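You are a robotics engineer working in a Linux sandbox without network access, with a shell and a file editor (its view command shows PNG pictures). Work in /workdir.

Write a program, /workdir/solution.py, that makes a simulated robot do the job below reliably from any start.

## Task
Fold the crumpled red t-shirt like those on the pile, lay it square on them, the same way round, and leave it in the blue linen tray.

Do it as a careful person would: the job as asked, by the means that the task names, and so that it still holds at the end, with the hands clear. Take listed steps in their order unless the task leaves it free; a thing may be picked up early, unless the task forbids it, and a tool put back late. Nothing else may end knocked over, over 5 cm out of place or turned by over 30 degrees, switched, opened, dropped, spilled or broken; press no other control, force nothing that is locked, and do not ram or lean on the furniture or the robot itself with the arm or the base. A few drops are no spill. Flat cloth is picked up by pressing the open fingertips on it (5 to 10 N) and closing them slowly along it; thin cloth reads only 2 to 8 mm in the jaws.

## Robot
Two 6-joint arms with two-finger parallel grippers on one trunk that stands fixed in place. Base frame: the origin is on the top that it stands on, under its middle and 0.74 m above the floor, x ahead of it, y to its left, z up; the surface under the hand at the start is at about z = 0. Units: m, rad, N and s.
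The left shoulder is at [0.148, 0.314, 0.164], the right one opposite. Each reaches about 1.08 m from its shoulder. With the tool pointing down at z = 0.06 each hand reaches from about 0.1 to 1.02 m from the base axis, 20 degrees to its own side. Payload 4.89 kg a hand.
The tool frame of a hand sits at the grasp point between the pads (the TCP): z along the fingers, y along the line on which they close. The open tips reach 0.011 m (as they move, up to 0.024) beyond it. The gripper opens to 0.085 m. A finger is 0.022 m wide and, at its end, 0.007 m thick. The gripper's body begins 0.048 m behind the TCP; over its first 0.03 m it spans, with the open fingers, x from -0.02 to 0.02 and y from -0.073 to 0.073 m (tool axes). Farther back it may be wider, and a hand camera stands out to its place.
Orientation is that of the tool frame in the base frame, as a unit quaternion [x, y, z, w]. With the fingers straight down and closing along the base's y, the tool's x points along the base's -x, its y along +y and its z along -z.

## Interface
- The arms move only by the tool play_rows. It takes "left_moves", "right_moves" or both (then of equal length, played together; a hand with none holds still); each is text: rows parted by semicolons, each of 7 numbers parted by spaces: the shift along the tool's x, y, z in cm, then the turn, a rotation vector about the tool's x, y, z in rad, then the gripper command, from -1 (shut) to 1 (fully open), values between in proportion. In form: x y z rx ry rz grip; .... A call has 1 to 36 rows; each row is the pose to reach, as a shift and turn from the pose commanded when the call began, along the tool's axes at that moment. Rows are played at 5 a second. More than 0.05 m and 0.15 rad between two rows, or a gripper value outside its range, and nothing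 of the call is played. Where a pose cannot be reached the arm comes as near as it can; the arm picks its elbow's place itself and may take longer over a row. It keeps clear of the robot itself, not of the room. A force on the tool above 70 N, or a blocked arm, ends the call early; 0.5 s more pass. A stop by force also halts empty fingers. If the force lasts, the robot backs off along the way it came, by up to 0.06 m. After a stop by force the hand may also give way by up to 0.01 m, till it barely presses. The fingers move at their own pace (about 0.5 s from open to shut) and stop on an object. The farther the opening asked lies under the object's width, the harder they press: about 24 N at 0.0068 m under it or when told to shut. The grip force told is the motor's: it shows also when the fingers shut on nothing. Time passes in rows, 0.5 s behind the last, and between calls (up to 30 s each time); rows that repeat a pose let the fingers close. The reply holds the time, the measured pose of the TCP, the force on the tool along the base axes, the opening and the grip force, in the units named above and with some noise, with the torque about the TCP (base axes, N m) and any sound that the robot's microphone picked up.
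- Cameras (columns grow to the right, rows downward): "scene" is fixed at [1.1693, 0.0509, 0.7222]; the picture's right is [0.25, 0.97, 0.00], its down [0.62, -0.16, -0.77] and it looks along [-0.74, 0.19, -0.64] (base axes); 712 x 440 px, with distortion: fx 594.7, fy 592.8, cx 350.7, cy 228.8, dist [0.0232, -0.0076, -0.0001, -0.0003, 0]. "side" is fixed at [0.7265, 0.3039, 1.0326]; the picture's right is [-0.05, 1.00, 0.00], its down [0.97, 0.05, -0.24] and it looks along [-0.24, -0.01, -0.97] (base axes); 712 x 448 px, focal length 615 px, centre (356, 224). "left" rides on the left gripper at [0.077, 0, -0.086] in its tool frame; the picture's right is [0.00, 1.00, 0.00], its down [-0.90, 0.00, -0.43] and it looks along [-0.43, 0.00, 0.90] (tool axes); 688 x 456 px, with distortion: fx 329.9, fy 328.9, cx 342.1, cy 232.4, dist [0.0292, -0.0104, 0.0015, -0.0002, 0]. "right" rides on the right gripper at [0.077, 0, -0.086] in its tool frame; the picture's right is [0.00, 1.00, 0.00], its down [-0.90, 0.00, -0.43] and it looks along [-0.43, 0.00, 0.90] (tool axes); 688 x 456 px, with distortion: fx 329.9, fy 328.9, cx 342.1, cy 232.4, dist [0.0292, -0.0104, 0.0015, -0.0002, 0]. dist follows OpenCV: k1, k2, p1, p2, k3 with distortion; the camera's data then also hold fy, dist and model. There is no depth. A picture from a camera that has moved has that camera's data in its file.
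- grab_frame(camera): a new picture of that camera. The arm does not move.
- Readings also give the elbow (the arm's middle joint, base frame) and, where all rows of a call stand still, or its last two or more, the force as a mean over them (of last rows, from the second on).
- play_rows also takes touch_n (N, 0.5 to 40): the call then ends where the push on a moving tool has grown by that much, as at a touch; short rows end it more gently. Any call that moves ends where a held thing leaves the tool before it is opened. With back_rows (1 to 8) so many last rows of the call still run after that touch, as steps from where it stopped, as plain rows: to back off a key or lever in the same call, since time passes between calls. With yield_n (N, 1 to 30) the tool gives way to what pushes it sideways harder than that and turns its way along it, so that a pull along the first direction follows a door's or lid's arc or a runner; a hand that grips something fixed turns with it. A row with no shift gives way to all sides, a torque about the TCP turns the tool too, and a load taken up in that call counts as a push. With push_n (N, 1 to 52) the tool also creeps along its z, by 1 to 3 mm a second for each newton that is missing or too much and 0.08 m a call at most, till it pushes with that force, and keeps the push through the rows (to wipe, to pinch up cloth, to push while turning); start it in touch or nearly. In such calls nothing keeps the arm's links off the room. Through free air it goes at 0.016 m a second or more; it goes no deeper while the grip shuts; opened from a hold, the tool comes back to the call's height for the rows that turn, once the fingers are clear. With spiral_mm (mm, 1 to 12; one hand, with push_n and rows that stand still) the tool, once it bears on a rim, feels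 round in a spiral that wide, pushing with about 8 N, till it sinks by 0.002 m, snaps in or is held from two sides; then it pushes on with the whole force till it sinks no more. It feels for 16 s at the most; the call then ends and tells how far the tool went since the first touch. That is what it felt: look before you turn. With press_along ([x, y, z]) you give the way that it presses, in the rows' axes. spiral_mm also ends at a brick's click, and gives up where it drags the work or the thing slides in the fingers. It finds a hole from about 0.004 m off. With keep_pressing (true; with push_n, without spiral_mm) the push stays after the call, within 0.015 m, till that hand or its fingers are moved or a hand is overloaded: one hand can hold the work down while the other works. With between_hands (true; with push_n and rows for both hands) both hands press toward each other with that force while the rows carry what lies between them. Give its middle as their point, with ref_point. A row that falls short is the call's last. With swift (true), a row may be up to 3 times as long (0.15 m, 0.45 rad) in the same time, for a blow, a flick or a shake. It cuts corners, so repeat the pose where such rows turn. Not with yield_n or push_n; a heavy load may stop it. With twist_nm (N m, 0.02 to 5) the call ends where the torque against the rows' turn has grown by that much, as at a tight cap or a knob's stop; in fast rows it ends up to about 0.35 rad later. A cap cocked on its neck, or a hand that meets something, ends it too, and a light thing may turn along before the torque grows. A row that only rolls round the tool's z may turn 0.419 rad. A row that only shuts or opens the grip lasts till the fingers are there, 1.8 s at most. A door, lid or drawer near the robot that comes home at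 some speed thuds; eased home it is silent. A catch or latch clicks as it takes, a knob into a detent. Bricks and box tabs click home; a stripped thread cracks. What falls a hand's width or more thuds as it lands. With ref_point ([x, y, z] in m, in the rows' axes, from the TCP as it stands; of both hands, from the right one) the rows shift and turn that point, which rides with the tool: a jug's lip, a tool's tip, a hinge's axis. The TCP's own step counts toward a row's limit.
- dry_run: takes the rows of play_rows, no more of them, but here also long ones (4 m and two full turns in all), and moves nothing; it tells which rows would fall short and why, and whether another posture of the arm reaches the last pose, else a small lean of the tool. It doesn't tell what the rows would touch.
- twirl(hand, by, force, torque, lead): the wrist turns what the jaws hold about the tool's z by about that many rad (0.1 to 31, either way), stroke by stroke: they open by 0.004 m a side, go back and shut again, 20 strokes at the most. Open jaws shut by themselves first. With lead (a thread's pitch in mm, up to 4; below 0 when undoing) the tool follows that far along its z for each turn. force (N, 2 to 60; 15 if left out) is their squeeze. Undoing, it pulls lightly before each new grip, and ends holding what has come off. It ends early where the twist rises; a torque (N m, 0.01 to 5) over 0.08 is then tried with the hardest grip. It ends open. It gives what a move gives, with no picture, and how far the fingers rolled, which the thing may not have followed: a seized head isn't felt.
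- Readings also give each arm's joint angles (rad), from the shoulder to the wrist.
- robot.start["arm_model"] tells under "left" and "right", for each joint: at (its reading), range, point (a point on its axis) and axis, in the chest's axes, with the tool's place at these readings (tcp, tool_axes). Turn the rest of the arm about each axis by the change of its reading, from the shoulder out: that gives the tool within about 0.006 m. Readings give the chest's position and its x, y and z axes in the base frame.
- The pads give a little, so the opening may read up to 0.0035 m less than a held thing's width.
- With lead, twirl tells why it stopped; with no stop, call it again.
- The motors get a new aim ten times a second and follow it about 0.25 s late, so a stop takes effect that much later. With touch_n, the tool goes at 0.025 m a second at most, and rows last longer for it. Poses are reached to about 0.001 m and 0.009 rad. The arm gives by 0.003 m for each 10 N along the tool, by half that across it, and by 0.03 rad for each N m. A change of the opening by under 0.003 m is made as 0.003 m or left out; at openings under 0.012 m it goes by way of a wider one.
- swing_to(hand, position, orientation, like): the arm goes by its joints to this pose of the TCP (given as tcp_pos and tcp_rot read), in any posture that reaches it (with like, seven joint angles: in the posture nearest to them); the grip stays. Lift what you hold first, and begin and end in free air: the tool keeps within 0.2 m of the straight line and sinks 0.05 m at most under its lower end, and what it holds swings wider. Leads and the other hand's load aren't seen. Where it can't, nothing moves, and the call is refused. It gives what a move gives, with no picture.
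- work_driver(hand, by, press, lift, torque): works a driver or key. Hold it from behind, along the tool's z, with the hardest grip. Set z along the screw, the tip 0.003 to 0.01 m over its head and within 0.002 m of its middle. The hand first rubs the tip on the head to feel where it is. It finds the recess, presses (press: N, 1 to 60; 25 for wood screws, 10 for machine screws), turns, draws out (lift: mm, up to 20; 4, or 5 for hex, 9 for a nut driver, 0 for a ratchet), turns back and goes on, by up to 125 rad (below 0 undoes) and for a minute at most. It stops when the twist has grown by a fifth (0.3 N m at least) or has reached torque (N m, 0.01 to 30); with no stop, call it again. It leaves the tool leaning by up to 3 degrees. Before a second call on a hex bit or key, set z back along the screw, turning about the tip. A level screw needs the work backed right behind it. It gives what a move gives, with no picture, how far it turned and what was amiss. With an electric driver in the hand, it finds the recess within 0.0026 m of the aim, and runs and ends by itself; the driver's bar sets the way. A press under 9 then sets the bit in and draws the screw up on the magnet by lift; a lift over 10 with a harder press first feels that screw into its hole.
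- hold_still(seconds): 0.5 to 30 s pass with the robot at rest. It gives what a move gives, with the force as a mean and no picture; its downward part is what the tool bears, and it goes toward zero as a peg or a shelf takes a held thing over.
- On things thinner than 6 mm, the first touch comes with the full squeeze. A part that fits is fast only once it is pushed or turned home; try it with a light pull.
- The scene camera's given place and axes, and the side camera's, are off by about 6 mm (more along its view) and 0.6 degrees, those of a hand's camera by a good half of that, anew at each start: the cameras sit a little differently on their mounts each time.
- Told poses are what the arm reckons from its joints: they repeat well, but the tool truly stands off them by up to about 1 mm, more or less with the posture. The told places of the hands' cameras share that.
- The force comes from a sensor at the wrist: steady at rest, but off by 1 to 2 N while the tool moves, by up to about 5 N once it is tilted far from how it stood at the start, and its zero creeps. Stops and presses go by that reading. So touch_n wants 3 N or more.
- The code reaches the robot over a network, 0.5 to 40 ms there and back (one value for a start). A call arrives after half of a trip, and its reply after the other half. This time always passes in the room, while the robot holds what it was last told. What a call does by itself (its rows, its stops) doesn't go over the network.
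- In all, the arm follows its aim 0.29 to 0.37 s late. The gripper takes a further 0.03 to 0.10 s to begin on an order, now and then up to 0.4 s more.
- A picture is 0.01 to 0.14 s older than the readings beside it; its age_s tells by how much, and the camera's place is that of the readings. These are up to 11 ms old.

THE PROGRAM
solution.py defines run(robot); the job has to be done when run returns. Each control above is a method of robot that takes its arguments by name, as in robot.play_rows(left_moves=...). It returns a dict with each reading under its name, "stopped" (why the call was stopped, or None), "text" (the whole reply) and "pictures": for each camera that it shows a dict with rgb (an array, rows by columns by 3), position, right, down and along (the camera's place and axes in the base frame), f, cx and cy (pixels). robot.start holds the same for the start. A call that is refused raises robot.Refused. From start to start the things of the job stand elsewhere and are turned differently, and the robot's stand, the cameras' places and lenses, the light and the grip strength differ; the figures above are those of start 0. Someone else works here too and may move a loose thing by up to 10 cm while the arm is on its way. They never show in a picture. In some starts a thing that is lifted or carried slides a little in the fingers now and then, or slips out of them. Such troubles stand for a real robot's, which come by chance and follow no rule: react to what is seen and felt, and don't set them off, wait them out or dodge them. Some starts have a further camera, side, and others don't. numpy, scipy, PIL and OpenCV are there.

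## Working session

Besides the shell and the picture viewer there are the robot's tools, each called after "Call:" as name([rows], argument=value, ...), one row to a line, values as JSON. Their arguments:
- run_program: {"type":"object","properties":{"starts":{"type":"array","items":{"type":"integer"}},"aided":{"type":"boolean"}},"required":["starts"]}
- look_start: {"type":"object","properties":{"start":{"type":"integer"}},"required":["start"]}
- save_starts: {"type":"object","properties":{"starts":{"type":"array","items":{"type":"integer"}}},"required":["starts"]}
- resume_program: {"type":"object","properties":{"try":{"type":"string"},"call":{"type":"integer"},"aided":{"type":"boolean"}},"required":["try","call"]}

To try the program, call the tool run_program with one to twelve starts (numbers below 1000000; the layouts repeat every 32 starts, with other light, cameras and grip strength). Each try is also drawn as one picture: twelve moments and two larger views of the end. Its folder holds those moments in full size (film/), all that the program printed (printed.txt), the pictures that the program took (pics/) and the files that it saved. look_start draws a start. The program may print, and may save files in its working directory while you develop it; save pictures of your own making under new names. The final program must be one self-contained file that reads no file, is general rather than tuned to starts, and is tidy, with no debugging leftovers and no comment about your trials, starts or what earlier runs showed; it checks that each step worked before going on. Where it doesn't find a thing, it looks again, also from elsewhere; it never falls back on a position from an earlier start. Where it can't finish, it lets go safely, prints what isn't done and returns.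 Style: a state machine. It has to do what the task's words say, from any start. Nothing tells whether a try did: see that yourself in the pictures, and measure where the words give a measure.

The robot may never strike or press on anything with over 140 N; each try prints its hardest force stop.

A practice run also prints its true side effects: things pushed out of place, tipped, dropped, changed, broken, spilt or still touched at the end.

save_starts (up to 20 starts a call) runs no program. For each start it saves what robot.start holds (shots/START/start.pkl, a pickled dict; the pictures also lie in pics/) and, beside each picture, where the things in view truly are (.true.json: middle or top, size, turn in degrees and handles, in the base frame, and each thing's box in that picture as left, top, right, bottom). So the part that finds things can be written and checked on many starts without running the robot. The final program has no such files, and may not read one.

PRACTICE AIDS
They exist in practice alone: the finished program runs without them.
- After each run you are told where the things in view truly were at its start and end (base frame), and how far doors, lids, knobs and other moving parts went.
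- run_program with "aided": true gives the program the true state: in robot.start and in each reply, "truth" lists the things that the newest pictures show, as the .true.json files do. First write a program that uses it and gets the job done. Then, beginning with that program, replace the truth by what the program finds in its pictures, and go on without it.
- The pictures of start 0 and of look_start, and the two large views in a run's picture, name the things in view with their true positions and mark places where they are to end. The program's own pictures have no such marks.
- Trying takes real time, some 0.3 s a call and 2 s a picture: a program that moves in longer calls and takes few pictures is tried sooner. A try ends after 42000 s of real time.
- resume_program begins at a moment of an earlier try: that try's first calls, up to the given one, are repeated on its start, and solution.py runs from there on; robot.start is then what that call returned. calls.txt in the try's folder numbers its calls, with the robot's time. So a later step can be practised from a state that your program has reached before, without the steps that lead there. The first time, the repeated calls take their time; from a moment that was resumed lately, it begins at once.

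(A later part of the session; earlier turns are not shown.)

```bash
cd /workdir; cat src/b_eyes.py
```

```text
# ---------------------------------------------------------------- seeing

CELL = 0.0025
CORNER = np.array([-0.4, -0.85])
GRID = CORNER + CELL * np.stack(np.meshgrid(np.arange(620), np.arange(760), indexing="ij"), -1).astype(np.float32)
FINGER = np.array([[x, y, z] for x in (-0.017, 0.017)
                   for y, z in [(0.038, 0.016), (0.06, 0.016), (0.03, -0.05), (0.09, -0.025), (0.09, -0.05)]])


def project(picture, points):
    offset = points - np.float32(picture["position"])
    x, y, depth = (offset @ np.float32(picture[axis]) for axis in ("right", "down", "along"))
    x, y = x / np.maximum(depth, 1e-3), y / np.maximum(depth, 1e-3)
    k1, k2, p1, p2, k3 = np.float32(picture.get("dist", [0] * 5))
    r2 = np.minimum(x * x + y * y, 3)
    gain = 1 + r2 * (k1 + r2 * (k2 + r2 * k3))
    x, y = (x * gain + np.clip(2 * p1 * x * y + p2 * (r2 + 2 * x * x), -0.1, 0.1),
            y * gain + np.clip(2 * p2 * x * y + p1 * (r2 + 2 * y * y), -0.1, 0.1))
    return np.stack([picture["f"] * x + picture["cx"], picture.get("fy", picture["f"]) * y + picture["cy"]], -1), depth


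def sample(image, points, blank=0):
    """Values of a map of the table at points."""
    cells = ((np.asarray(points) - CORNER) / CELL).astype(np.float32)
    rows = cells.reshape(-1, cells.shape[-2] if cells.ndim > 1 else 1, 2)
    values = cv2.remap(image.astype(np.float32, copy=False), rows[..., 1], rows[..., 0], cv2.INTER_LINEAR,
                       borderValue=blank)
    return values.reshape(cells.shape[:-1])


def disc(radius):
    size = 2 * round(radius / CELL) + 1
    return cv2.getStructuringElement(cv2.MORPH_ELLIPSE, (size, size))


def morph(mask, operation, radius):
    return cv2.morphologyEx(mask.astype(np.uint8), operation, disc(radius)) > 0


def distance_to(mask):
    return cv2.distanceTransform((~mask).astype(np.uint8), cv2.DIST_L2, 5) * CELL


def signed_distance(outline):
    """A map of how far inside an outline each place is."""
    mask = np.zeros(GRID.shape[:2], np.uint8)
    cv2.fillPoly(mask, [((outline - CORNER) / CELL)[:, ::-1].round().astype(np.int32)], 1)
    return distance_to(mask == 0) - distance_to(mask > 0)


def largest(mask):
    """The largest patch of a mask, with its holes filled."""
    patch = np.zeros(mask.shape, np.uint8)
    rings, _ = cv2.findContours(mask.astype(np.uint8), cv2.RETR_EXTERNAL, cv2.CHAIN_APPROX_NONE)
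    if rings:
        cv2.drawContours(patch, [max(rings, key=cv2.contourArea)], 0, 1, -1)
    return patch > 0


def area(mask):
    return mask.sum() * CELL ** 2


def box(half):
    return np.array([[1, 1], [-1, 1], [-1, -1], [1, -1]]) * half


def inner_points(outline, step):
    """A lattice of points that fills an outline."""
    low, high = outline.min(0), outline.max(0)
    counts = np.ceil((high - low) / step)
    axes = [a + (np.arange(n) + 0.5) / n * (b - a) for a, b, n in zip(low, high, counts)]
    ring = outline.astype(np.float32)
    return np.array([p for p in itertools.product(*axes) if cv2.pointPolygonTest(ring, p, False) > 0])


def rim_points(outline, step):
    """Points all along an outline."""
    return np.vstack([np.linspace(a, b, math.ceil(length(b - a) / step), endpoint=False)
                      for a, b in zip(outline, np.roll(outline, -1, 0))])


def cover_points(outline):
    return np.vstack([inner_points(outline, 0.07), rim_points(outline, 0.05)])


def fit(points, evidence, guesses, blur=0.006):
    """The frame, at or near one of the guesses, in which the points gather the most evidence."""
    coarse, fine = (cv2.GaussianBlur(evidence.astype(np.float32), (0, 0), width / CELL) for width in (0.02, blur))

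    def descend(image, start, reach):
        return minimize(lambda p: -sample(image, Frame(p[:2], p[2]).world(points)).mean(), start, method="Nelder-Mead",
                        options=dict(initial_simplex=start + reach * np.diag([1, 1, 3, 0])[:, :3],
                                     xatol=reach / 30, fatol=1, maxfev=150))

    rough = sorted((descend(coarse, np.r_[g.origin, g.angle], 0.04) for g in guesses), key=lambda r: r.fun)
    best = min((descend(fine, r.x, 0.012) for r in rough[:3]), key=lambda r: r.fun)
    return Frame(best.x[:2], best.x[2])


class View:
    """A hand camera's picture in colours relative to the table's, and the part that the robot leaves clear."""

    def __init__(self, picture, hand, arms):
        self.picture = picture
        rgb = cv2.GaussianBlur(picture["rgb"].astype(np.float32), (0, 0), 0.7)
        clear = np.ones(rgb.shape[:2], np.uint8)
        for arm in HANDS:
            spheres = arm_shape(arm, arms.pose[arm][None])[0][0][:-10 if arm == hand else None]
            pixels, depth = project(picture, spheres)
            for (u, v), z, radius in zip(pixels, depth, RADII):
                if z > 0.07:
                    stretch = math.hypot(picture["f"], u - picture["cx"], v - picture["cy"])
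                    if stretch < 2.2 * picture["f"]:
                        cv2.circle(clear, (int(u), int(v)), int(stretch * (radius + 0.012) / z), 0, -1)
        turn = attitude(arms.pose[hand][None])[0]
        for side in (1, -1):
            corners = arms.point(hand) + turn.apply(FINGER * [1, side, 1] - FINGERTIP * UP)
            cv2.fillConvexPoly(clear, cv2.convexHull(project(picture, corners)[0].astype(np.int32)), 0)
        pixels = rgb[clear > 0][::7]
        low, high = np.percentile(pixels.min(1), [80, 95])
        white = pixels[(pixels.min(1) >= low) & (pixels.min(1) <= high)].mean(0)
        self.layers = np.dstack([rgb / white, clear]).astype(np.float32)

    def from_above(self, height):
        pixels, depth = project(self.picture, np.dstack([GRID, np.full(GRID.shape[:2], height, np.float32)]))
        layers = cv2.remap(self.layers, pixels.astype(np.float32), None, cv2.INTER_LINEAR)
        return layers[..., :3], (layers[..., 3] > 0.99) & (depth > 0.05)


class Plan:
    """What some views show of a level plane, as maps."""

    def __init__(self, views, height):
        shape = GRID.shape[:2]
        self.seen, self.blue, self.yellow, unlike = (np.zeros(shape, bool) for _ in range(4))
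        self.light = np.zeros(shape, np.float32)
        for view in views:
            colour, clear = view.from_above(height)
            r, g, b = np.moveaxis(colour, -1, 0)
            self.seen |= clear
            self.blue |= clear & (b - r > 0.35 * b + 0.03) & (b > 1.2 * g)
            yellow = clear & (r - b > 0.4 * r + 0.1) & (g > 0.68 * r)
            self.yellow |= yellow
            unlike |= clear & ~yellow & (r - (g + b) / 2 < 0.22 * r + 0.015)
            self.light = np.maximum(self.light, colour.min(-1) * clear)
        self.red = morph(self.seen & ~unlike, cv2.MORPH_OPEN, 0.003)
        self.yellow = morph(self.yellow, cv2.MORPH_OPEN, 0.005)


def find_tray(views, last=None):
    """The tray's frame: blue along its rim, red inside and nothing of either around it."""
    plan = Plan(views, TRAY_RIM)
    rim = plan.blue & (distance_to(plan.red) < 0.04) & (distance_to(plan.light > 0.6) < 0.04)
    patch = largest(morph(rim, cv2.MORPH_DILATE, 0.04)) & rim
    if area(patch) < (0.003 if last is None else 0.0002):
        raise Trouble("the tray is not in sight")
    near = np.minimum(distance_to(patch), distance_to(plan.yellow & (distance_to(patch) < 0.25))) < 0.2
    if last is not None:
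        near |= outside_box(last.local(GRID), TRAY_HALF) < 0.02
    pile = plan.red & near
    evidence = 2.0 * (plan.blue | plan.yellow) + 0.3 * pile - (plan.seen & ~plan.blue & ~pile)
    guesses = [Frame(GRID[mask].mean(0), angle) for mask in (patch, pile, plan.yellow & near) if mask.any()
               for angle in np.arange(4) * PI / 4]
    if last is not None:
        guesses = [last] + [guess for guess in guesses if length(guess.origin - last.origin) < 0.13]
    tray = fit(inner_points(box(TRAY_HALF), 0.008), evidence, guesses, 0.004)
    return tray, sample(plan.seen, tray.world(inner_points(box(TRAY_HALF + 0.02), 0.02))).mean()


def find_pile(views, tray):
    """The frame of the pile's top shirt, whose x points away from the collar."""
    plan = Plan(views, PILE_TOP)
    top = largest(plan.red & (outside_box(tray.local(GRID), TRAY_HALF) < 0.02))
    points = inner_points(PILE_OUTLINE, 0.006)
    return fit(points, 2.0 * top - plan.seen, [tray, Frame(tray.origin, tray.angle + PI)], 0.004)


def find_table(views, tray):
    """The table's frame and half size, from the straight lines where its pale top ends."""
    plan = Plan(views, 0.0)
    light = cv2.GaussianBlur(plan.light, (0, 0), 1.5)
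    slope = np.dstack(np.gradient(light))
    plain = morph(plan.seen & ~plan.red & ~plan.blue, cv2.MORPH_ERODE, 0.012)
    edge = plain & (length(slope) > 0.022) & (light > 0.5) & (outside_box(tray.local(GRID), TRAY_HALF) > 0.005)
    points, outward, weight = GRID[edge], bearing(-slope[edge]), length(slope[edge])
    pale = GRID[largest(morph(light > 0.65, cv2.MORPH_OPEN, 0.02))]
    best = (-1,)
    for angle in tray.angle + np.arange(-0.3, 0.3, 0.01):
        score, limits = 0, []
        for normal in angle + np.arange(4) * PI / 2:
            facing = np.abs(wrap(outward - normal)) < 0.35
            least = max(tray.origin @ unit(normal) + 0.14, *(base[:2] @ unit(normal) + 0.04 for base in BASES.values()))
            votes, bins = np.histogram(points[facing] @ unit(normal), np.arange(least, 1.2, 0.004),
                                       weights=weight[facing])
            votes = np.convolve(votes, [1, 2, 1], "same")
            score += votes.max()
            limits.append(bins[votes.argmax()] + 0.002 if votes.max() > 15 else None)
        best = max(best, (score, angle, limits))
    _, angle, limits = best
    far, left, near, right = (limit or np.percentile(pale @ unit(angle + k * PI / 2), 99.5)
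                              for k, limit in enumerate(limits))
    return Frame([0, 0], angle).moved([(far - near) / 2, (left - right) / 2]), np.array([far + near, left + right]) / 2


def symmetric(half):
    return np.vstack([half, np.flip(half, 0) * [1, -1]])


# The flat shirt: x from the hem toward the collar, y to the left of that.
HALF_OUTLINE = np.array([(0, 0.233), (0.406, 0.24), (0.387, 0.292), (0.503, 0.375), (0.603, 0.208), (0.65, 0.075),
                         (0.632, 0.03)])
OUTLINE = symmetric(HALF_OUTLINE)
COVER = cover_points(OUTLINE)
INSIDE = signed_distance(OUTLINE)
SHIRT_LENGTH, SHOULDER = OUTLINE[:, 0].max(), 0.625
SIDE_FOLD = PILE_HALF[1]
PILE_OUTLINE = symmetric(np.array([PILE_HALF, (-0.15, 0.143), (-0.186, 0.073), (-0.172, 0.03)]))
# The points to take the shirt by, by kind and side: the place and the way that it faces.
CORNERS = {(kind, side): (place * np.array([1, side]), side * way) for side in (1, -1) for kind, place, way in
           [("hem", HALF_OUTLINE[0], 0.75 * PI), ("sleeve", HALF_OUTLINE[3], 0.435 * PI), ("shoulder", (0.585, 0.238), 0.54)]}
BODY_RIM = np.array([(x, y) for x, y in rim_points(OUTLINE, 0.05) if x < 0.37 or abs(y) < 0.17])
PRINT = np.array([0.465, 0.0])
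INSET = 0.02
HOLDS = [place - INSET * unit(bearing(place - COVER.mean(0))) for place in rim_points(OUTLINE, 0.035)]


def folded_outline(side, hem):
    """The outline with one side folded in, from the collar to a line across the body."""
    rest = OUTLINE[5:] * [1, side]
    rest[-1, 0] = hem
    return np.vstack([[(hem, side * SIDE_FOLD), (SHOULDER, side * SIDE_FOLD)], rest])


def fallen(outline, side):
    """An outline whose sleeve on one side has fallen over."""
    return outline[side * outline[:, 1] < 0.25]


def grasp_place(corner):
    place, way = CORNERS[corner]
    return place - INSET * unit(way)


class Cloth:
    """The loose shirt as it lies on the table."""

    def __init__(self, views, room):
        plan = Plan(views, 0.006)
        self.bare = (room.on_table(GRID) > 0.005) & (room.off_tray(GRID) > 0.01)
        self.known = plan.seen & self.bare
        red = morph(plan.red & (room.on_table(GRID) > -0.02) & (room.off_tray(GRID) > 0.01), cv2.MORPH_CLOSE, 0.003)
        self.mask = largest(red)
        self.area = area(self.mask)
        if self.area < 0.004:
            raise Trouble("the shirt is not in sight")
        self.print = plan.yellow & self.mask
        self.face_up = area(self.print) > 0.001
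        self.lettered = area(morph(self.mask, cv2.MORPH_ERODE, 0.04) & ~plan.red & (plan.light > 0.45)) > 0.00015
        self.centre = GRID[self.mask].mean(0)
        self.clear = self.known & ~self.mask
        self.hidden = area(morph(self.mask, cv2.MORPH_DILATE, 0.01) & self.bare & ~plan.seen)
        rim = self.mask & ~morph(self.mask, cv2.MORPH_ERODE, CELL) & (distance_to(self.clear) < 0.006)
        self.rim = GRID[rim].astype(float)
        self.evidence = 1.0 * self.mask - self.clear

    def match(self, outlines, angles):
        """The frame in which one of some outlines covers the cloth best, and their intersection over union."""
        found = []
        for outline in outlines:
            points = inner_points(outline, 0.01)
            middle = points.mean(0)
            frame = fit(points - middle, self.evidence, [Frame(self.centre, angle) for angle in angles]).moved(-middle)
            size = cv2.contourArea(outline.astype(np.float32))
            both, bare = (sample(mask, frame.world(points)).mean() * size for mask in (self.mask, self.clear))
            found.append((frame, both / (area(self.mask & self.known) + bare)))
        return max(found, key=lambda pair: pair[1])

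    def align(self, frame, points):
        """The frame near a given one that puts the collar and the sides on the cloth's rim, and how far points are from it."""
        distance = np.abs(distance_to(self.mask) - distance_to(~self.mask))
        middle = PRINT
        frame = fit(BODY_RIM[BODY_RIM[:, 0] > 0.1] - middle, np.exp(-distance / 0.015) * self.known, [frame.moved(middle)], CELL).moved(-middle)
        places = frame.world(points)
        return frame, np.where(sample(self.known, places) > 0.5, sample(distance, places), np.nan)

    def doubled(self, ends):
        """Fits a shirt that is doubled along a line near the ends that it was held by.

        Returns the intersection over union, that line's frame on the flat shirt and on the table, and
        how much of each layer is gathered in pleats along it.
        """
        line = Frame(ends.mean(0), bearing(ends[1] - ends[0]))
        line = Frame(line.origin, line.angle + PI * (line.local(self.centre)[1] < 0))
        points = GRID[::5, ::5][(self.mask | self.clear & (distance_to(self.mask) < 0.2))[::5, ::5]]
        mask = sample(self.mask, points) > 0.5

        def frames(held, change):
            return (Frame(held.world([0, change[0]]), held.angle + change[1]),
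                    Frame(line.world(change[2:4]), line.angle + change[4]), abs(change[5]))

        def misfit(change, held):
            held, fold, pleats = frames(held, change)
            local = fold.local(points)
            depth = np.maximum(*(sample(INSIDE, held.world((local + [0, pleats]) * [1, flip]), -1) for flip in (1, -1)))
            cover = np.clip(0.5 + np.minimum(depth, local[:, 1]) / 0.03, 0, 1)
            return (3 * np.sum((change * [1, 0.3, 1, 0.5, 0.3, 0.7]) ** 2)
                    - cover[mask].sum() / (mask.sum() + cover[~mask].sum()))

        start, span = np.array([0, 0, 0, -0.02, 0, 0.05]), min(length(ends[1] - ends[0]), 0.75)
        holds = [Frame((p + q) / 2, bearing(q - p)) for p, q in itertools.permutations(HOLDS, 2)
                 if p[1] > 0 and abs(length(q - p) - span) < 0.035]
        simplex = start + np.diag([0.03, 0.08, 0.03, 0.03, 0.08, 0.04, 0])[:, :6]
        fits = [(minimize(misfit, start, (held,), "Nelder-Mead", options=dict(initial_simplex=simplex, maxfev=170)), held)
                for held in sorted(holds, key=lambda held: misfit(start, held))[:8]]
        if not fits:
            return 0, None, None, 0
        best, held = min(fits, key=lambda pair: pair[0].fun)
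        return (-best.fun, *frames(held, best.x))

    def as_laid(self, ends):
        """Places for the fingers on the corners that lie open after the shirt was laid down doubled."""
        likeness, held, fold, pleats = self.doubled(ends)
        if likeness < 0.72:
            return {}
        mirror = int(np.sign(held.local(PRINT)[1]))
        grasps = {}
        for (kind, side), (place, way) in CORNERS.items():
            x, y = held.local(place)
            point = fold.world([x, max(abs(y) - pleats, 0)])
            if abs(y) > pleats + 0.05 and sample(INSIDE, held.world([x, -y]), -1) < -0.02:
                grasps[kind, side * mirror] = self.grasp_near(point, fold.angle + np.sign(y) * (way - held.angle), 0.09)
            elif length(ends - point).min() < 0.1:
                end = ends[length(ends - point).argmin()]
                grasps[kind, side * mirror] = self.grasp_near(end, bearing(end - ends.mean(0)), 0.09)
        return grasps

    def grasp_near(self, place, way, radius=0.06):
        """A place for the fingers just inside the cloth's point that sticks out that way near a place."""
        near = self.rim[length(self.rim - place) < radius]
        if not len(near):
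            return None
        tip = near[((near - place) @ unit(way) - 0.25 * length(near - place)).argmax()]
        inward = GRID[self.mask & (length(GRID - tip) < 0.04)].mean(0) - tip
        return tip + INSET * inward / length(inward)

    def tips(self):
        """Points of the outline with the way that they point, those that stick out the most first."""
        core = morph(self.mask, cv2.MORPH_OPEN, 0.0225)
        height = sample(distance_to(core if core.any() else self.mask) * (distance_to(self.print) > 0.06), self.rim)
        found = []
        for k in np.argsort(-height):
            if all(length(self.rim[k] - place) > 0.06 for place, _ in found):
                inward = GRID[self.mask & (length(GRID - self.rim[k]) < 0.04)].mean(0) - self.rim[k]
                found.append((self.rim[k], bearing(-inward)))
            if len(found) == 6:
                break
        return found

    def edge(self, frame, start, way):
        """How far the cloth goes from a point of a frame along a direction of it, over a strip some centimetres wide."""
        along = np.arange(0, 0.5, CELL / 2)
        across = np.array([-way[1], way[0]]) * np.linspace(-0.015, 0.015, 5)[:, None, None]
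        inside = sample(self.mask, frame.world(np.add(start, along[:, None] * way + across))) > 0.5
        return np.median(along[inside.argmin(1)])

    def squared(self, frame, side, stations):
        """The frame, near a given one, that fits the crease of a folded side and the collar's top; the crease's bulge."""
        widths = np.array([self.edge(frame, (x, 0), (0, side)) for x in stations])
        slope, width = np.polyfit(stations, widths, 1)
        frame = Frame(frame.world([0, side * (width - SIDE_FOLD)]), frame.angle + side * math.atan(slope))
        top = 0.55 + max(self.edge(frame, (0.55, y), (1, 0)) for y in np.array([0.08, 0.06, -0.06, -0.08]))
        return frame.moved([top - SHIRT_LENGTH, 0]), np.abs(widths - np.polyval([slope, width], stations)).max()
```

```bash
cd /workdir; sed -n 1,400p src/c_job.py
```

```text
# ---------------------------------------------------------------- where and how to lay the shirt

DIAGONAL = 0.7
# The pairs of corners from which the shirt hangs open, with the cost of the creases that each leaves.
HOLD_COSTS = {("hem", "hem"): 0, ("hem", "shoulder"): 0, ("hem", "sleeve"): 7}
PACKET = 0.36
WAIST = SHIRT_LENGTH - PACKET
GATHER = 0.022
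HOVER = 0.1
FAST, CARRY, SLOW = 0.55, 0.33, 0.15
HANG_PLACE = np.array([0.48, 0.0])
CAMERA = np.array([0.077, 0, -0.086 - FINGERTIP])
PLACES = Frame(*(lambda x, y, angle: (np.c_[x.ravel(), y.ravel()], angle.ravel()))(
    *np.meshgrid(np.arange(0.1, 0.85, 0.02), np.arange(-0.45, 0.55, 0.02), np.arange(-24, 24) * PI / 24)))

# The hands' zigzag over the pile: speed, distance back from the last place, height.
ZIGZAG = [(CARRY, 0.035, 0.51), (0.2, 0.293, 0.278), (0.2, 0.138, 0.172), (0.2, 0.033, 0.067), (0.1, 0, 0.018)]
# A hand scoops up all layers of a crease: how far in it grips, how much it is tilted, and how far it sweeps.
BITE, TILT, SWEEP = 0.033, 0.45, 0.027

# How a held shirt comes to lie: the hands' speed and places at each stage, the way that they draw it,
# and the points that it then covers.
Layout = namedtuple("Layout", "stages way cover")
# A layout put somewhere, a name for the hold, and the places where the hands pinch.
Option = namedtuple("Option", "cost layout frame hold points", defaults=[None, None])


def ramp(value, easy, limit):
    share = (value - easy) / (limit - easy)
    return np.where(share > 1, np.inf, np.clip(share, 0, 1) ** 2)


def reach_effort(hand, point, height=0.0):
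    """A rough cost of having a hand at a place."""
    own, other = (length(point - BASES[h][:2]) for h in (hand, OTHER[hand]))
    return (ramp(np.hypot(own, max(height - 0.16, 0)), 0.85, 1.04) + ramp(own, 0.34, 0.24)
            + ramp(other, 0.33, 0.2) + ramp(length(point), 0.3, 0.14) + 5 * ramp(point[..., 0], 0.2, -0.15))


def effort(left, right, heights=(0.0, 0.0)):
    """A rough cost of having both hands at places."""
    crossed = np.abs(wrap(bearing(left - right) - bearing((left + right) / 2 + [0.3, 0]) - PI / 2))
    return sum(map(reach_effort, HANDS, (left, right), heights)) + ramp(crossed, 0.7, 2.2)


def either_way(*pairs):
    """The cost of taking both hands through pairs of places, whichever hand takes which."""
    return np.minimum(sum(effort(a, b) for a, b in pairs), sum(effort(b, a) for a, b in pairs))


def drawn_flat(ends, way, depth, cover):
    """The layout of a shirt that hangs by two points and is drawn over the table until they are at their ends."""
    path = [(CARRY, depth + 0.05, depth + 0.04), (CARRY, 0.86 * depth, 0.8 * depth), (0.38, 0.42 * depth, 0.35 * depth),
            (0.3, 0.06, 0.035), (SLOW, 0, 0.012)]
    return Layout([(speed, lifted({hand: end - back * unit(way) for hand, end in ends.items()}, height))
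                   for speed, back, height in path], way, cover)


def turned_over(starts, ends, rise, height):
    """The stages that take two held points over to their ends in low arcs."""
    return [(SLOW if angle > 3 else 0.28,
             {hand: np.array([*(start + (ends[hand] - start) * (1 - math.cos(angle)) / 2),
                              height + rise * length(ends[hand] - start) * math.sin(angle)])
              for hand, start in starts.items()}) for angle in np.linspace(0, PI, 7)[1:]]


def rough_layouts(span):
    """The layouts of a shirt that is held by any two points."""
    depth = np.interp(span, [0.5, 0.72], [0.62, 0.47])
    cover = cover_points(np.array([[0, span / 2], [0, -span / 2], [-depth, -0.17], [-depth, 0.17]]))
    return [drawn_flat({"left": np.array([0, y]), "right": np.array([0, -y])}, 0.0, depth, cover)
            for y in (span / 2, -span / 2)]


def hold_of(corners):
    """The kinds of two corners, if the shirt hangs open from them."""
    kinds, sides = zip(*sorted(corners))
    return kinds if kinds in HOLD_COSTS and (sides[0] == sides[1]) == (kinds[0] != kinds[1]) else None


def flat_layout(corners):
    """The layout of a shirt that is held by its hem or by one side."""
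    ends = dict(zip(HANDS, map(grasp_place, corners)))
    way = bearing(ends["left"] - ends["right"]) + PI / 2
    way += PI * ((COVER.mean(0) - ends["left"]) @ unit(way) > 0)
    cover = COVER[(COVER - ends["left"]) @ unit(way) < 0.04]
    return drawn_flat(ends, way, ((ends["left"] - OUTLINE) @ unit(way)).max() - 0.015, cover)


def spanned(layout, span):
    """The layout with the hands a given distance apart."""
    stages = [(speed, spaced((ends["left"] + ends["right"])[:2] / 2, bearing(ends["left"] - ends["right"]), span,
                             ends["left"][2])) for speed, ends in layout.stages]
    return layout._replace(stages=stages)


def folded_places(places, side):
    """Where places on one side go when it is folded in."""
    return places * [1, -1] + [0, side * (2 * SIDE_FOLD + GATHER)]


def hem_places(side):
    """Where the hem is pinched once one side is folded in."""
    return np.array([[INSET, side * (SIDE_FOLD - INSET)], [INSET, -side * 0.2]])


def raised_places(places, side):
    """Where places on the hem go when it is brought up over the waist."""
    return places * [-1, 1] + [2 * WAIST - GATHER, -side * 0.004]


def crease_places(side):
    """Where the half folded shirt is held on its folded side: at the shoulder and at the waist."""
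    return np.array([[0.55, side * (SIDE_FOLD - BITE)], [WAIST + 0.035, side * (SIDE_FOLD - BITE)]])


def pile_layout(hands, side, places=None, middle=WAIST + PACKET / 2):
    """The layout, in the pile's frame, of the half folded shirt that is held at two places on its crease."""
    places = crease_places(side) if places is None else places
    along = dict(zip(hands, middle - places[:, 0] + [-0.005, 0.005]))
    stages = [(speed, {hand: np.array([along[hand], side * (SIDE_FOLD - 0.027 - back), PILE_TOP + height])
                       for hand in HANDS}) for speed, back, height in ZIGZAG]
    return Layout(stages, side * PI / 2, PILE_OUTLINE)


def stage_effort(points, frames):
    return effort(*(frames.world(points[hand]) for hand in HANDS), [points[hand][2] for hand in HANDS])


def placements(layout, room, goal):
    """Options of frames in which the shirt could be laid out, the best first."""
    def kept(frames, cost):
        return Frame(frames.origin[cost < np.inf], frames.angle[cost < np.inf]), cost[cost < np.inf]

    way, across = unit(layout.way), unit(layout.way + PI / 2)
    farthest, *_, last = sorted((points for _, points in layout.stages), key=lambda points: points["left"][:2] @ way)
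    frames = PLACES.moved(-layout.cover.mean(0))
    frames, cost = kept(frames, stage_effort(last, frames))
    for end in last.values():
        cost += ramp(room.free(frames.world(end)), 0.06, 0.02)
        cost += ramp(room.off_tray(frames.world(end[:2] - 0.1 * way)), 0.06, 0.02)
    frames, cost = kept(frames, cost + stage_effort(farthest, frames))
    spread = (layout.cover - farthest["left"][:2]) @ across
    curtain = frames.world(farthest["left"][:2] + np.linspace(spread.min(), spread.max(), 9)[:, None, None] * across)
    cost += 3 * ramp(off_robot(curtain).min(0), 0.16, 0.06) + ramp(room.off_counter(curtain).min(0), 0.15, 0.05)
    frames, cost = kept(frames, cost)
    points = frames.world(layout.cover[:, None])
    off = (room.on_table(points) < 0).mean(0)
    cost += 3 * ramp(off, 0, 0.3) + 25 * off
    cost += 3 * ramp(room.off_tray(points).min(0), 0.04, -0.03) + 3 * ramp(off_robot(points).min(0), 0.05, 0)
    frames, cost = kept(frames, cost)
    cost += goal(frames)
    return [Option(cost[k], layout, Frame(frames.origin[k], frames.angle[k]))
            for k in np.argsort(cost)[:36:3] if cost[k] < np.inf]


def trail_lines(hand, room):
    """Frames along whose x a hand could trail the shirt, whose far end comes to lie a little past their origin."""
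    start, end = PLACES.world([-0.08, 0]), PLACES.world([0.7, 0])
    cost = reach_effort(hand, start, 0.82) + ramp(room.on_table(start), 0.08, -0.03) + ramp(-end[:, 0], -0.35, -0.15)
    cost += ramp(room.on_table(end), 0.05, -0.25) + 4 * ramp(room.off_tray(PLACES.world([0.47, 0])), 0.2, 0.04)
    for x in (0.02, 0.3):
        cost += effort(**{hand: end, OTHER[hand]: PLACES.world([x, 0])}) / 2
    for x in (-0.02, 0.14, 0.3):
        cost += 2 * ramp(room.free(PLACES.world([x, 0])), 0.15, 0.04)
    for x in (0.4, 0.55, 0.7):
        cost += ramp(off_robot(PLACES.world([x, 0])), 0.22, 0.1)
    return [Frame(PLACES.origin[k], PLACES.angle[k]) for k in np.argsort(cost)[:30:2] if cost[k] < np.inf]


def pair_step(speed, left, right, grip=SHUT, tilt=None, rests=False, pause=0.0):
    """A step of both hands, which head along the line between them; a tilt points their fingers off it that way."""
    yaw = wrap(bearing(np.subtract(left, right)), PI / 2)
    leans = ANY_LEAN if tilt is None else BOTH_TIPS_DOWN + [0, np.dot(tilt, unit(yaw + PI / 2))]
    return Step(speed, {hand: Aim(point, yaw, grip, leans, rests) for hand, point in zip(HANDS, (left, right))}, pause)


def lifted(points, height):
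    return {hand: np.array([*point[:2], height]) for hand, point in points.items()}


def shifted(points, across, rise=0.0):
    return {hand: point + [*across, rise] for hand, point in points.items()}


def descent(points, grip=AJAR, tilt=(0, 0)):
    """Steps that bring the open fingers of both hands down on two places."""
    return [pair_step(speed, **shifted(points, (0, 0), rise), grip=grip, tilt=tilt, rests=True)
            for speed, rise in [(FAST, HOVER), (0.25, 0.025), (0.08, 0)]]


def spaced(middle, angle, span, height):
    return lifted({"left": middle + unit(angle) * span / 2, "right": middle - unit(angle) * span / 2}, height)


def carry_steps(points, middle, target, clearance):
    """Steps that lift two held points above the middle of the cloth and swing them round to above a target."""
    (start, line), (end, final) = (((p["left"] + p["right"])[:2] / 2, (p["left"] - p["right"])[:2])
                                   for p in (points, target))
    first, last = wrap(bearing(line), PI / 2), wrap(bearing(final), PI / 2)
    route = [(start + 0.4 * (middle - start), first, 0.3)]
    route += [(middle + share * (end - middle), first + share * (last - first), 1) for share in np.linspace(0, 1, 4)]
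    steps = []
    for centre, angle, rise in route:
        ends = spaced(centre, angle, length(line) + rise * (length(final) - length(line)), 0)
        for hand in HANDS:
            ends[hand][2] = (1 - rise) * points[hand][2] + rise * (target[hand][2] + clearance)
        steps.append(pair_step(CARRY, **ends))
    return steps


def placed_stages(layout, frame):
    return [(speed, {hand: np.array([*frame.world(p), p[2]]) for hand, p in ends.items()}) for speed, ends in layout.stages]


def lay_legs(option):
    """Legs that let the held shirt down and let go of it."""
    stages = placed_stages(option.layout, option.frame)
    return [[pair_step(speed, **ends) for speed, ends in stages],
            [pair_step(speed, **shifted(stages[-1][1], (0, 0), rise), grip=AJAR, pause=pause)
             for speed, rise, pause in [(SLOW, 0, 0.35), (CARRY, 0.11, 0)]]]


def hanging_legs(points, middle, option, slack=0.0):
    """Legs that hang the shirt from two held points above where it is to be let down, do so, and let go of it."""
    ends = placed_stages(option.layout, option.frame)[0][1]
    line = ends["left"] - ends["right"]
    target = spaced((ends["left"] + ends["right"])[:2] / 2, bearing(line), length(line) - slack, ends["left"][2])
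    carry = carry_steps(points, middle, target, 0.03) + [pair_step(0.07, **target)] * (not slack)
    return [carry, *lay_legs(option)]


def drape_legs(points, inward, layout, pile, last_tilt):
    """Legs that scoop up a crease at two points, peel it off the table, carry it to the pile, drape it and let go."""
    stages = placed_stages(layout, pile)
    back, peeled = -unit(pile.angle + layout.way), shifted(points, 0.1 * inward, 0.17)
    peel = [pair_step(SLOW, **shifted(points, 0.005 * inward, 0.04), tilt=TILT * inward),
            pair_step(0.25, **peeled, tilt=TILT * inward)]
    carry = carry_steps(peeled, (peeled["left"] + peeled["right"])[:2] / 2 + 0.1 * inward, stages[0][1], 0.04)
    down = [pair_step(speed, **ends, tilt=last_tilt * back if k > 2 else None) for k, (speed, ends) in enumerate(stages)]
    let_go = [pair_step(speed, **shifted(stages[-1][1], -away * back, rise), grip=NARROW, tilt=tilt, pause=pause)
              for speed, away, rise, tilt, pause in [(SLOW, 0, 0.004, last_tilt * back, 0.4),
                                                     (0.08, 0.03, 0.025, last_tilt * back, 0), (CARRY, 0.02, 0.11, None, 0)]]
    return [descent(shifted(points, -SWEEP * inward, -0.001), WIDE, TILT * inward), peel,
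            carry + [down[0]._replace(speed=0.12, pause=0.6)], down[1:], let_go]


def push_ways(tray, axis, distance, gap):
    """Ways to set the open fingertips beside the tray and push it along one of its axes.

    On its left the hand leans over the tray, as the counter overhangs there.
    """
    way = np.eye(2)[axis] * np.sign(distance)
    lean, slant, aside = (0.42, 0.24, 0.02) if way[1] < 0 else (-0.12, -0.1, 0)
    side = Frame(tray.world([aside, 0] - way * (TRAY_HALF[axis] + 0.0115)), tray.angle + bearing(way))

    def at(speed, ahead, height, turn):
        aim = Aim([*side.world([ahead + slant * height, 0]), height], side.angle + turn, WIDE,
                  np.array([[-lean * math.cos(turn), 0]]), True)
        return Step(speed, {"left": aim})

    end = abs(distance)
    return [([at(FAST, -0.008, 0.19, turn), at(0.25, -gap, 0.05, turn)], [at(0.1, -gap, 0.002, turn)],
             [at(0.1, end, 0.002, turn), at(0.1, end - 0.02, 0.006, turn), at(0.3, end - 0.03, 0.19, turn)])
            for turn in (0, PI)]


def camera_aim(place, target, yaw):
    """The aim that puts a hand's camera at a place, with a target in the part of its picture that is clear."""
    offset = Frame(place[:2], yaw).local(target)
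    lean = math.atan2(length(offset), place[2]) * unit(bearing(offset)) + [-0.22, 0]
    point = place - attitude(np.array([[0, 0, 0, yaw, *lean]])).apply(CAMERA)[0]
    return Aim(point, yaw, OPEN, lean[None])


def rest_aim(hand):
    return Aim(BASES[hand] + [0.34, 0, 0.26], 0.0, OPEN)


# ---------------------------------------------------------------- the job

class Job:
    """The state machine: each state does one step and returns the next state."""

    def __init__(self, robot):
        self.robot = robot
        fixed = [p["position"] for name, p in robot.start["pictures"].items() if name not in HANDS]
        self.room = Room(fixed)
        self.arms = Arms(robot, self.room)
        self.home = self.pile = None
        self.cloth = self.shirt = self.laid = self.side = self.grasps = self.middle = self.carriers = None
        self.holder = self.line = self.span = self.option = self.finals = None
        self.expected = HANG_PLACE
        self.corners, self.holds = {}, []
        self.trailings = self.scoops = self.misses = 0

    # ------------------------------------------------------------ looking

    def look(self, targets, height, keep=(), aside=(0, 0)):
        """Views from above some targets, one for each hand named; the other hand rests or keeps still."""
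        for pull, drop, turn in itertools.product((0, 0.08, 0.16, 0.26), (0, 0.07), (PI / 2, 2.3, 0.5)):
            aims = {hand: rest_aim(hand) for hand in HANDS if hand not in keep}
            for hand, target in targets.items():
                outward = target - BASES[hand][:2]
                place = target + aside - unit(bearing(outward)) * pull * np.sign(length(outward) - 0.4)
                aims[hand] = camera_aim(np.array([*place, height - drop]), target, turn * np.sign(BASES[hand][1]))
            try:
                self.arms.go(Step(FAST, aims), period=2 * PI)
            except NoWay:
                continue
            return [View(self.robot.grab_frame(camera=hand)["pictures"][hand], hand, self.arms) for hand in targets]
        raise NoWay("there is no place to look from")

    def look_around(self, centre, height=0.68, spread=0.17):
        centre = np.clip(centre, [0.3, -0.25], [0.7, 0.3])
        return self.look({"left": centre + [0, spread], "right": centre - [0, spread]}, height)

    def see_cloth(self, height=0.68, spread=0.17):
        """Looks where the shirt is expected, and again from above what shows of it if that is not all."""
        views = self.look_around(self.expected, height, spread)
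        for centre in ([0.35, 0.2], [0.6, -0.15], None):
            try:
                self.cloth = Cloth(views, self.room)
                if self.cloth.hidden < 0.0005 or centre is None:
                    break
                centre = (self.cloth.centre + centre) / 2
            except Trouble:
                if centre is None:
                    raise
            views += self.look_around(centre)
        self.expected = self.cloth.centre
        return self.cloth

    def see_tray(self):
        """Finds the tray from above its right side, where the pile does not hide its rim."""
        for height in (0.62, 0.7, 0.55):
            views = self.look({"left": self.room.tray.origin}, height, aside=(0, -0.09))
            tray, seen = find_tray(views, self.room.tray)
            self.room.tray = Frame(tray.origin, wrap(2 * tray.angle, 2 * self.room.tray.angle) / 2)
            if seen > 0.95:
                break
        return views

    # ------------------------------------------------------------ handling

    def first_way(self, ways, **options):
        """The cheapest of some ways to make a move, each given as legs of steps."""
        best = (np.inf,)
        for legs in ways:
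            try:
                cost, planned = self.arms.plan(*legs, **options)
            except NoWay:
                continue
            if cost < best[0]:
                best = cost, planned
        if len(best) == 1:
            raise NoWay("the arms cannot make the move")
        return best[1]

    def stretch(self, limit):
        """Moves the hands apart until the cloth between them is taut; returns their distance."""
        points = {hand: self.arms.point(hand) for hand in HANDS}
        line = points["left"] - points["right"]
        wide = spaced((points["left"] + points["right"])[:2] / 2, bearing(line), limit, points["left"][2])
        self.arms.follow(self.arms.plan([pair_step(0.05, **wide)])[1][0], touch_n=4)
        return length(self.arms.point("left") - self.arms.point("right"))

    def choose(self, options, legs, **settings):
        """The cheapest option whose legs the arms can serve, with these planned."""
        for option in sorted(options, key=lambda option: option.cost)[:16]:
            try:
                return option, self.arms.plan(*legs(option), **settings)[1]
            except NoWay:
                continue
        return None, None

    def lay(self, option, legs):
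        """Follows legs that end with letting go of the shirt, and notes how it should lie."""
        arms = self.arms
        for leg in legs[:-1]:
            arms.follow(leg)
        self.shirt, self.expected = option.frame, option.frame.world(option.layout.cover.mean(0))
        self.laid = np.array([arms.point(hand)[:2] for hand in HANDS])
        self.holds.append(option.hold)
        arms.holding.clear()
        arms.follow(legs[-1])

    def turn_over(self, options):
        """Pinches two places of the lying shirt and turns them over by the cheapest option, which it returns."""
        option, legs = self.choose(options, lambda option: [descent(option.points), *lay_legs(option)],
                                   twists=(0, -0.6, 0.6, PI / 2))
        if option:
            self.arms.follow(legs[0])
            self.arms.pinch(HANDS)
            self.lay(option, legs[1:])
        return option

    def fold_options(self, places, targets, rise, height, cover, hold, cost=0.0):
```

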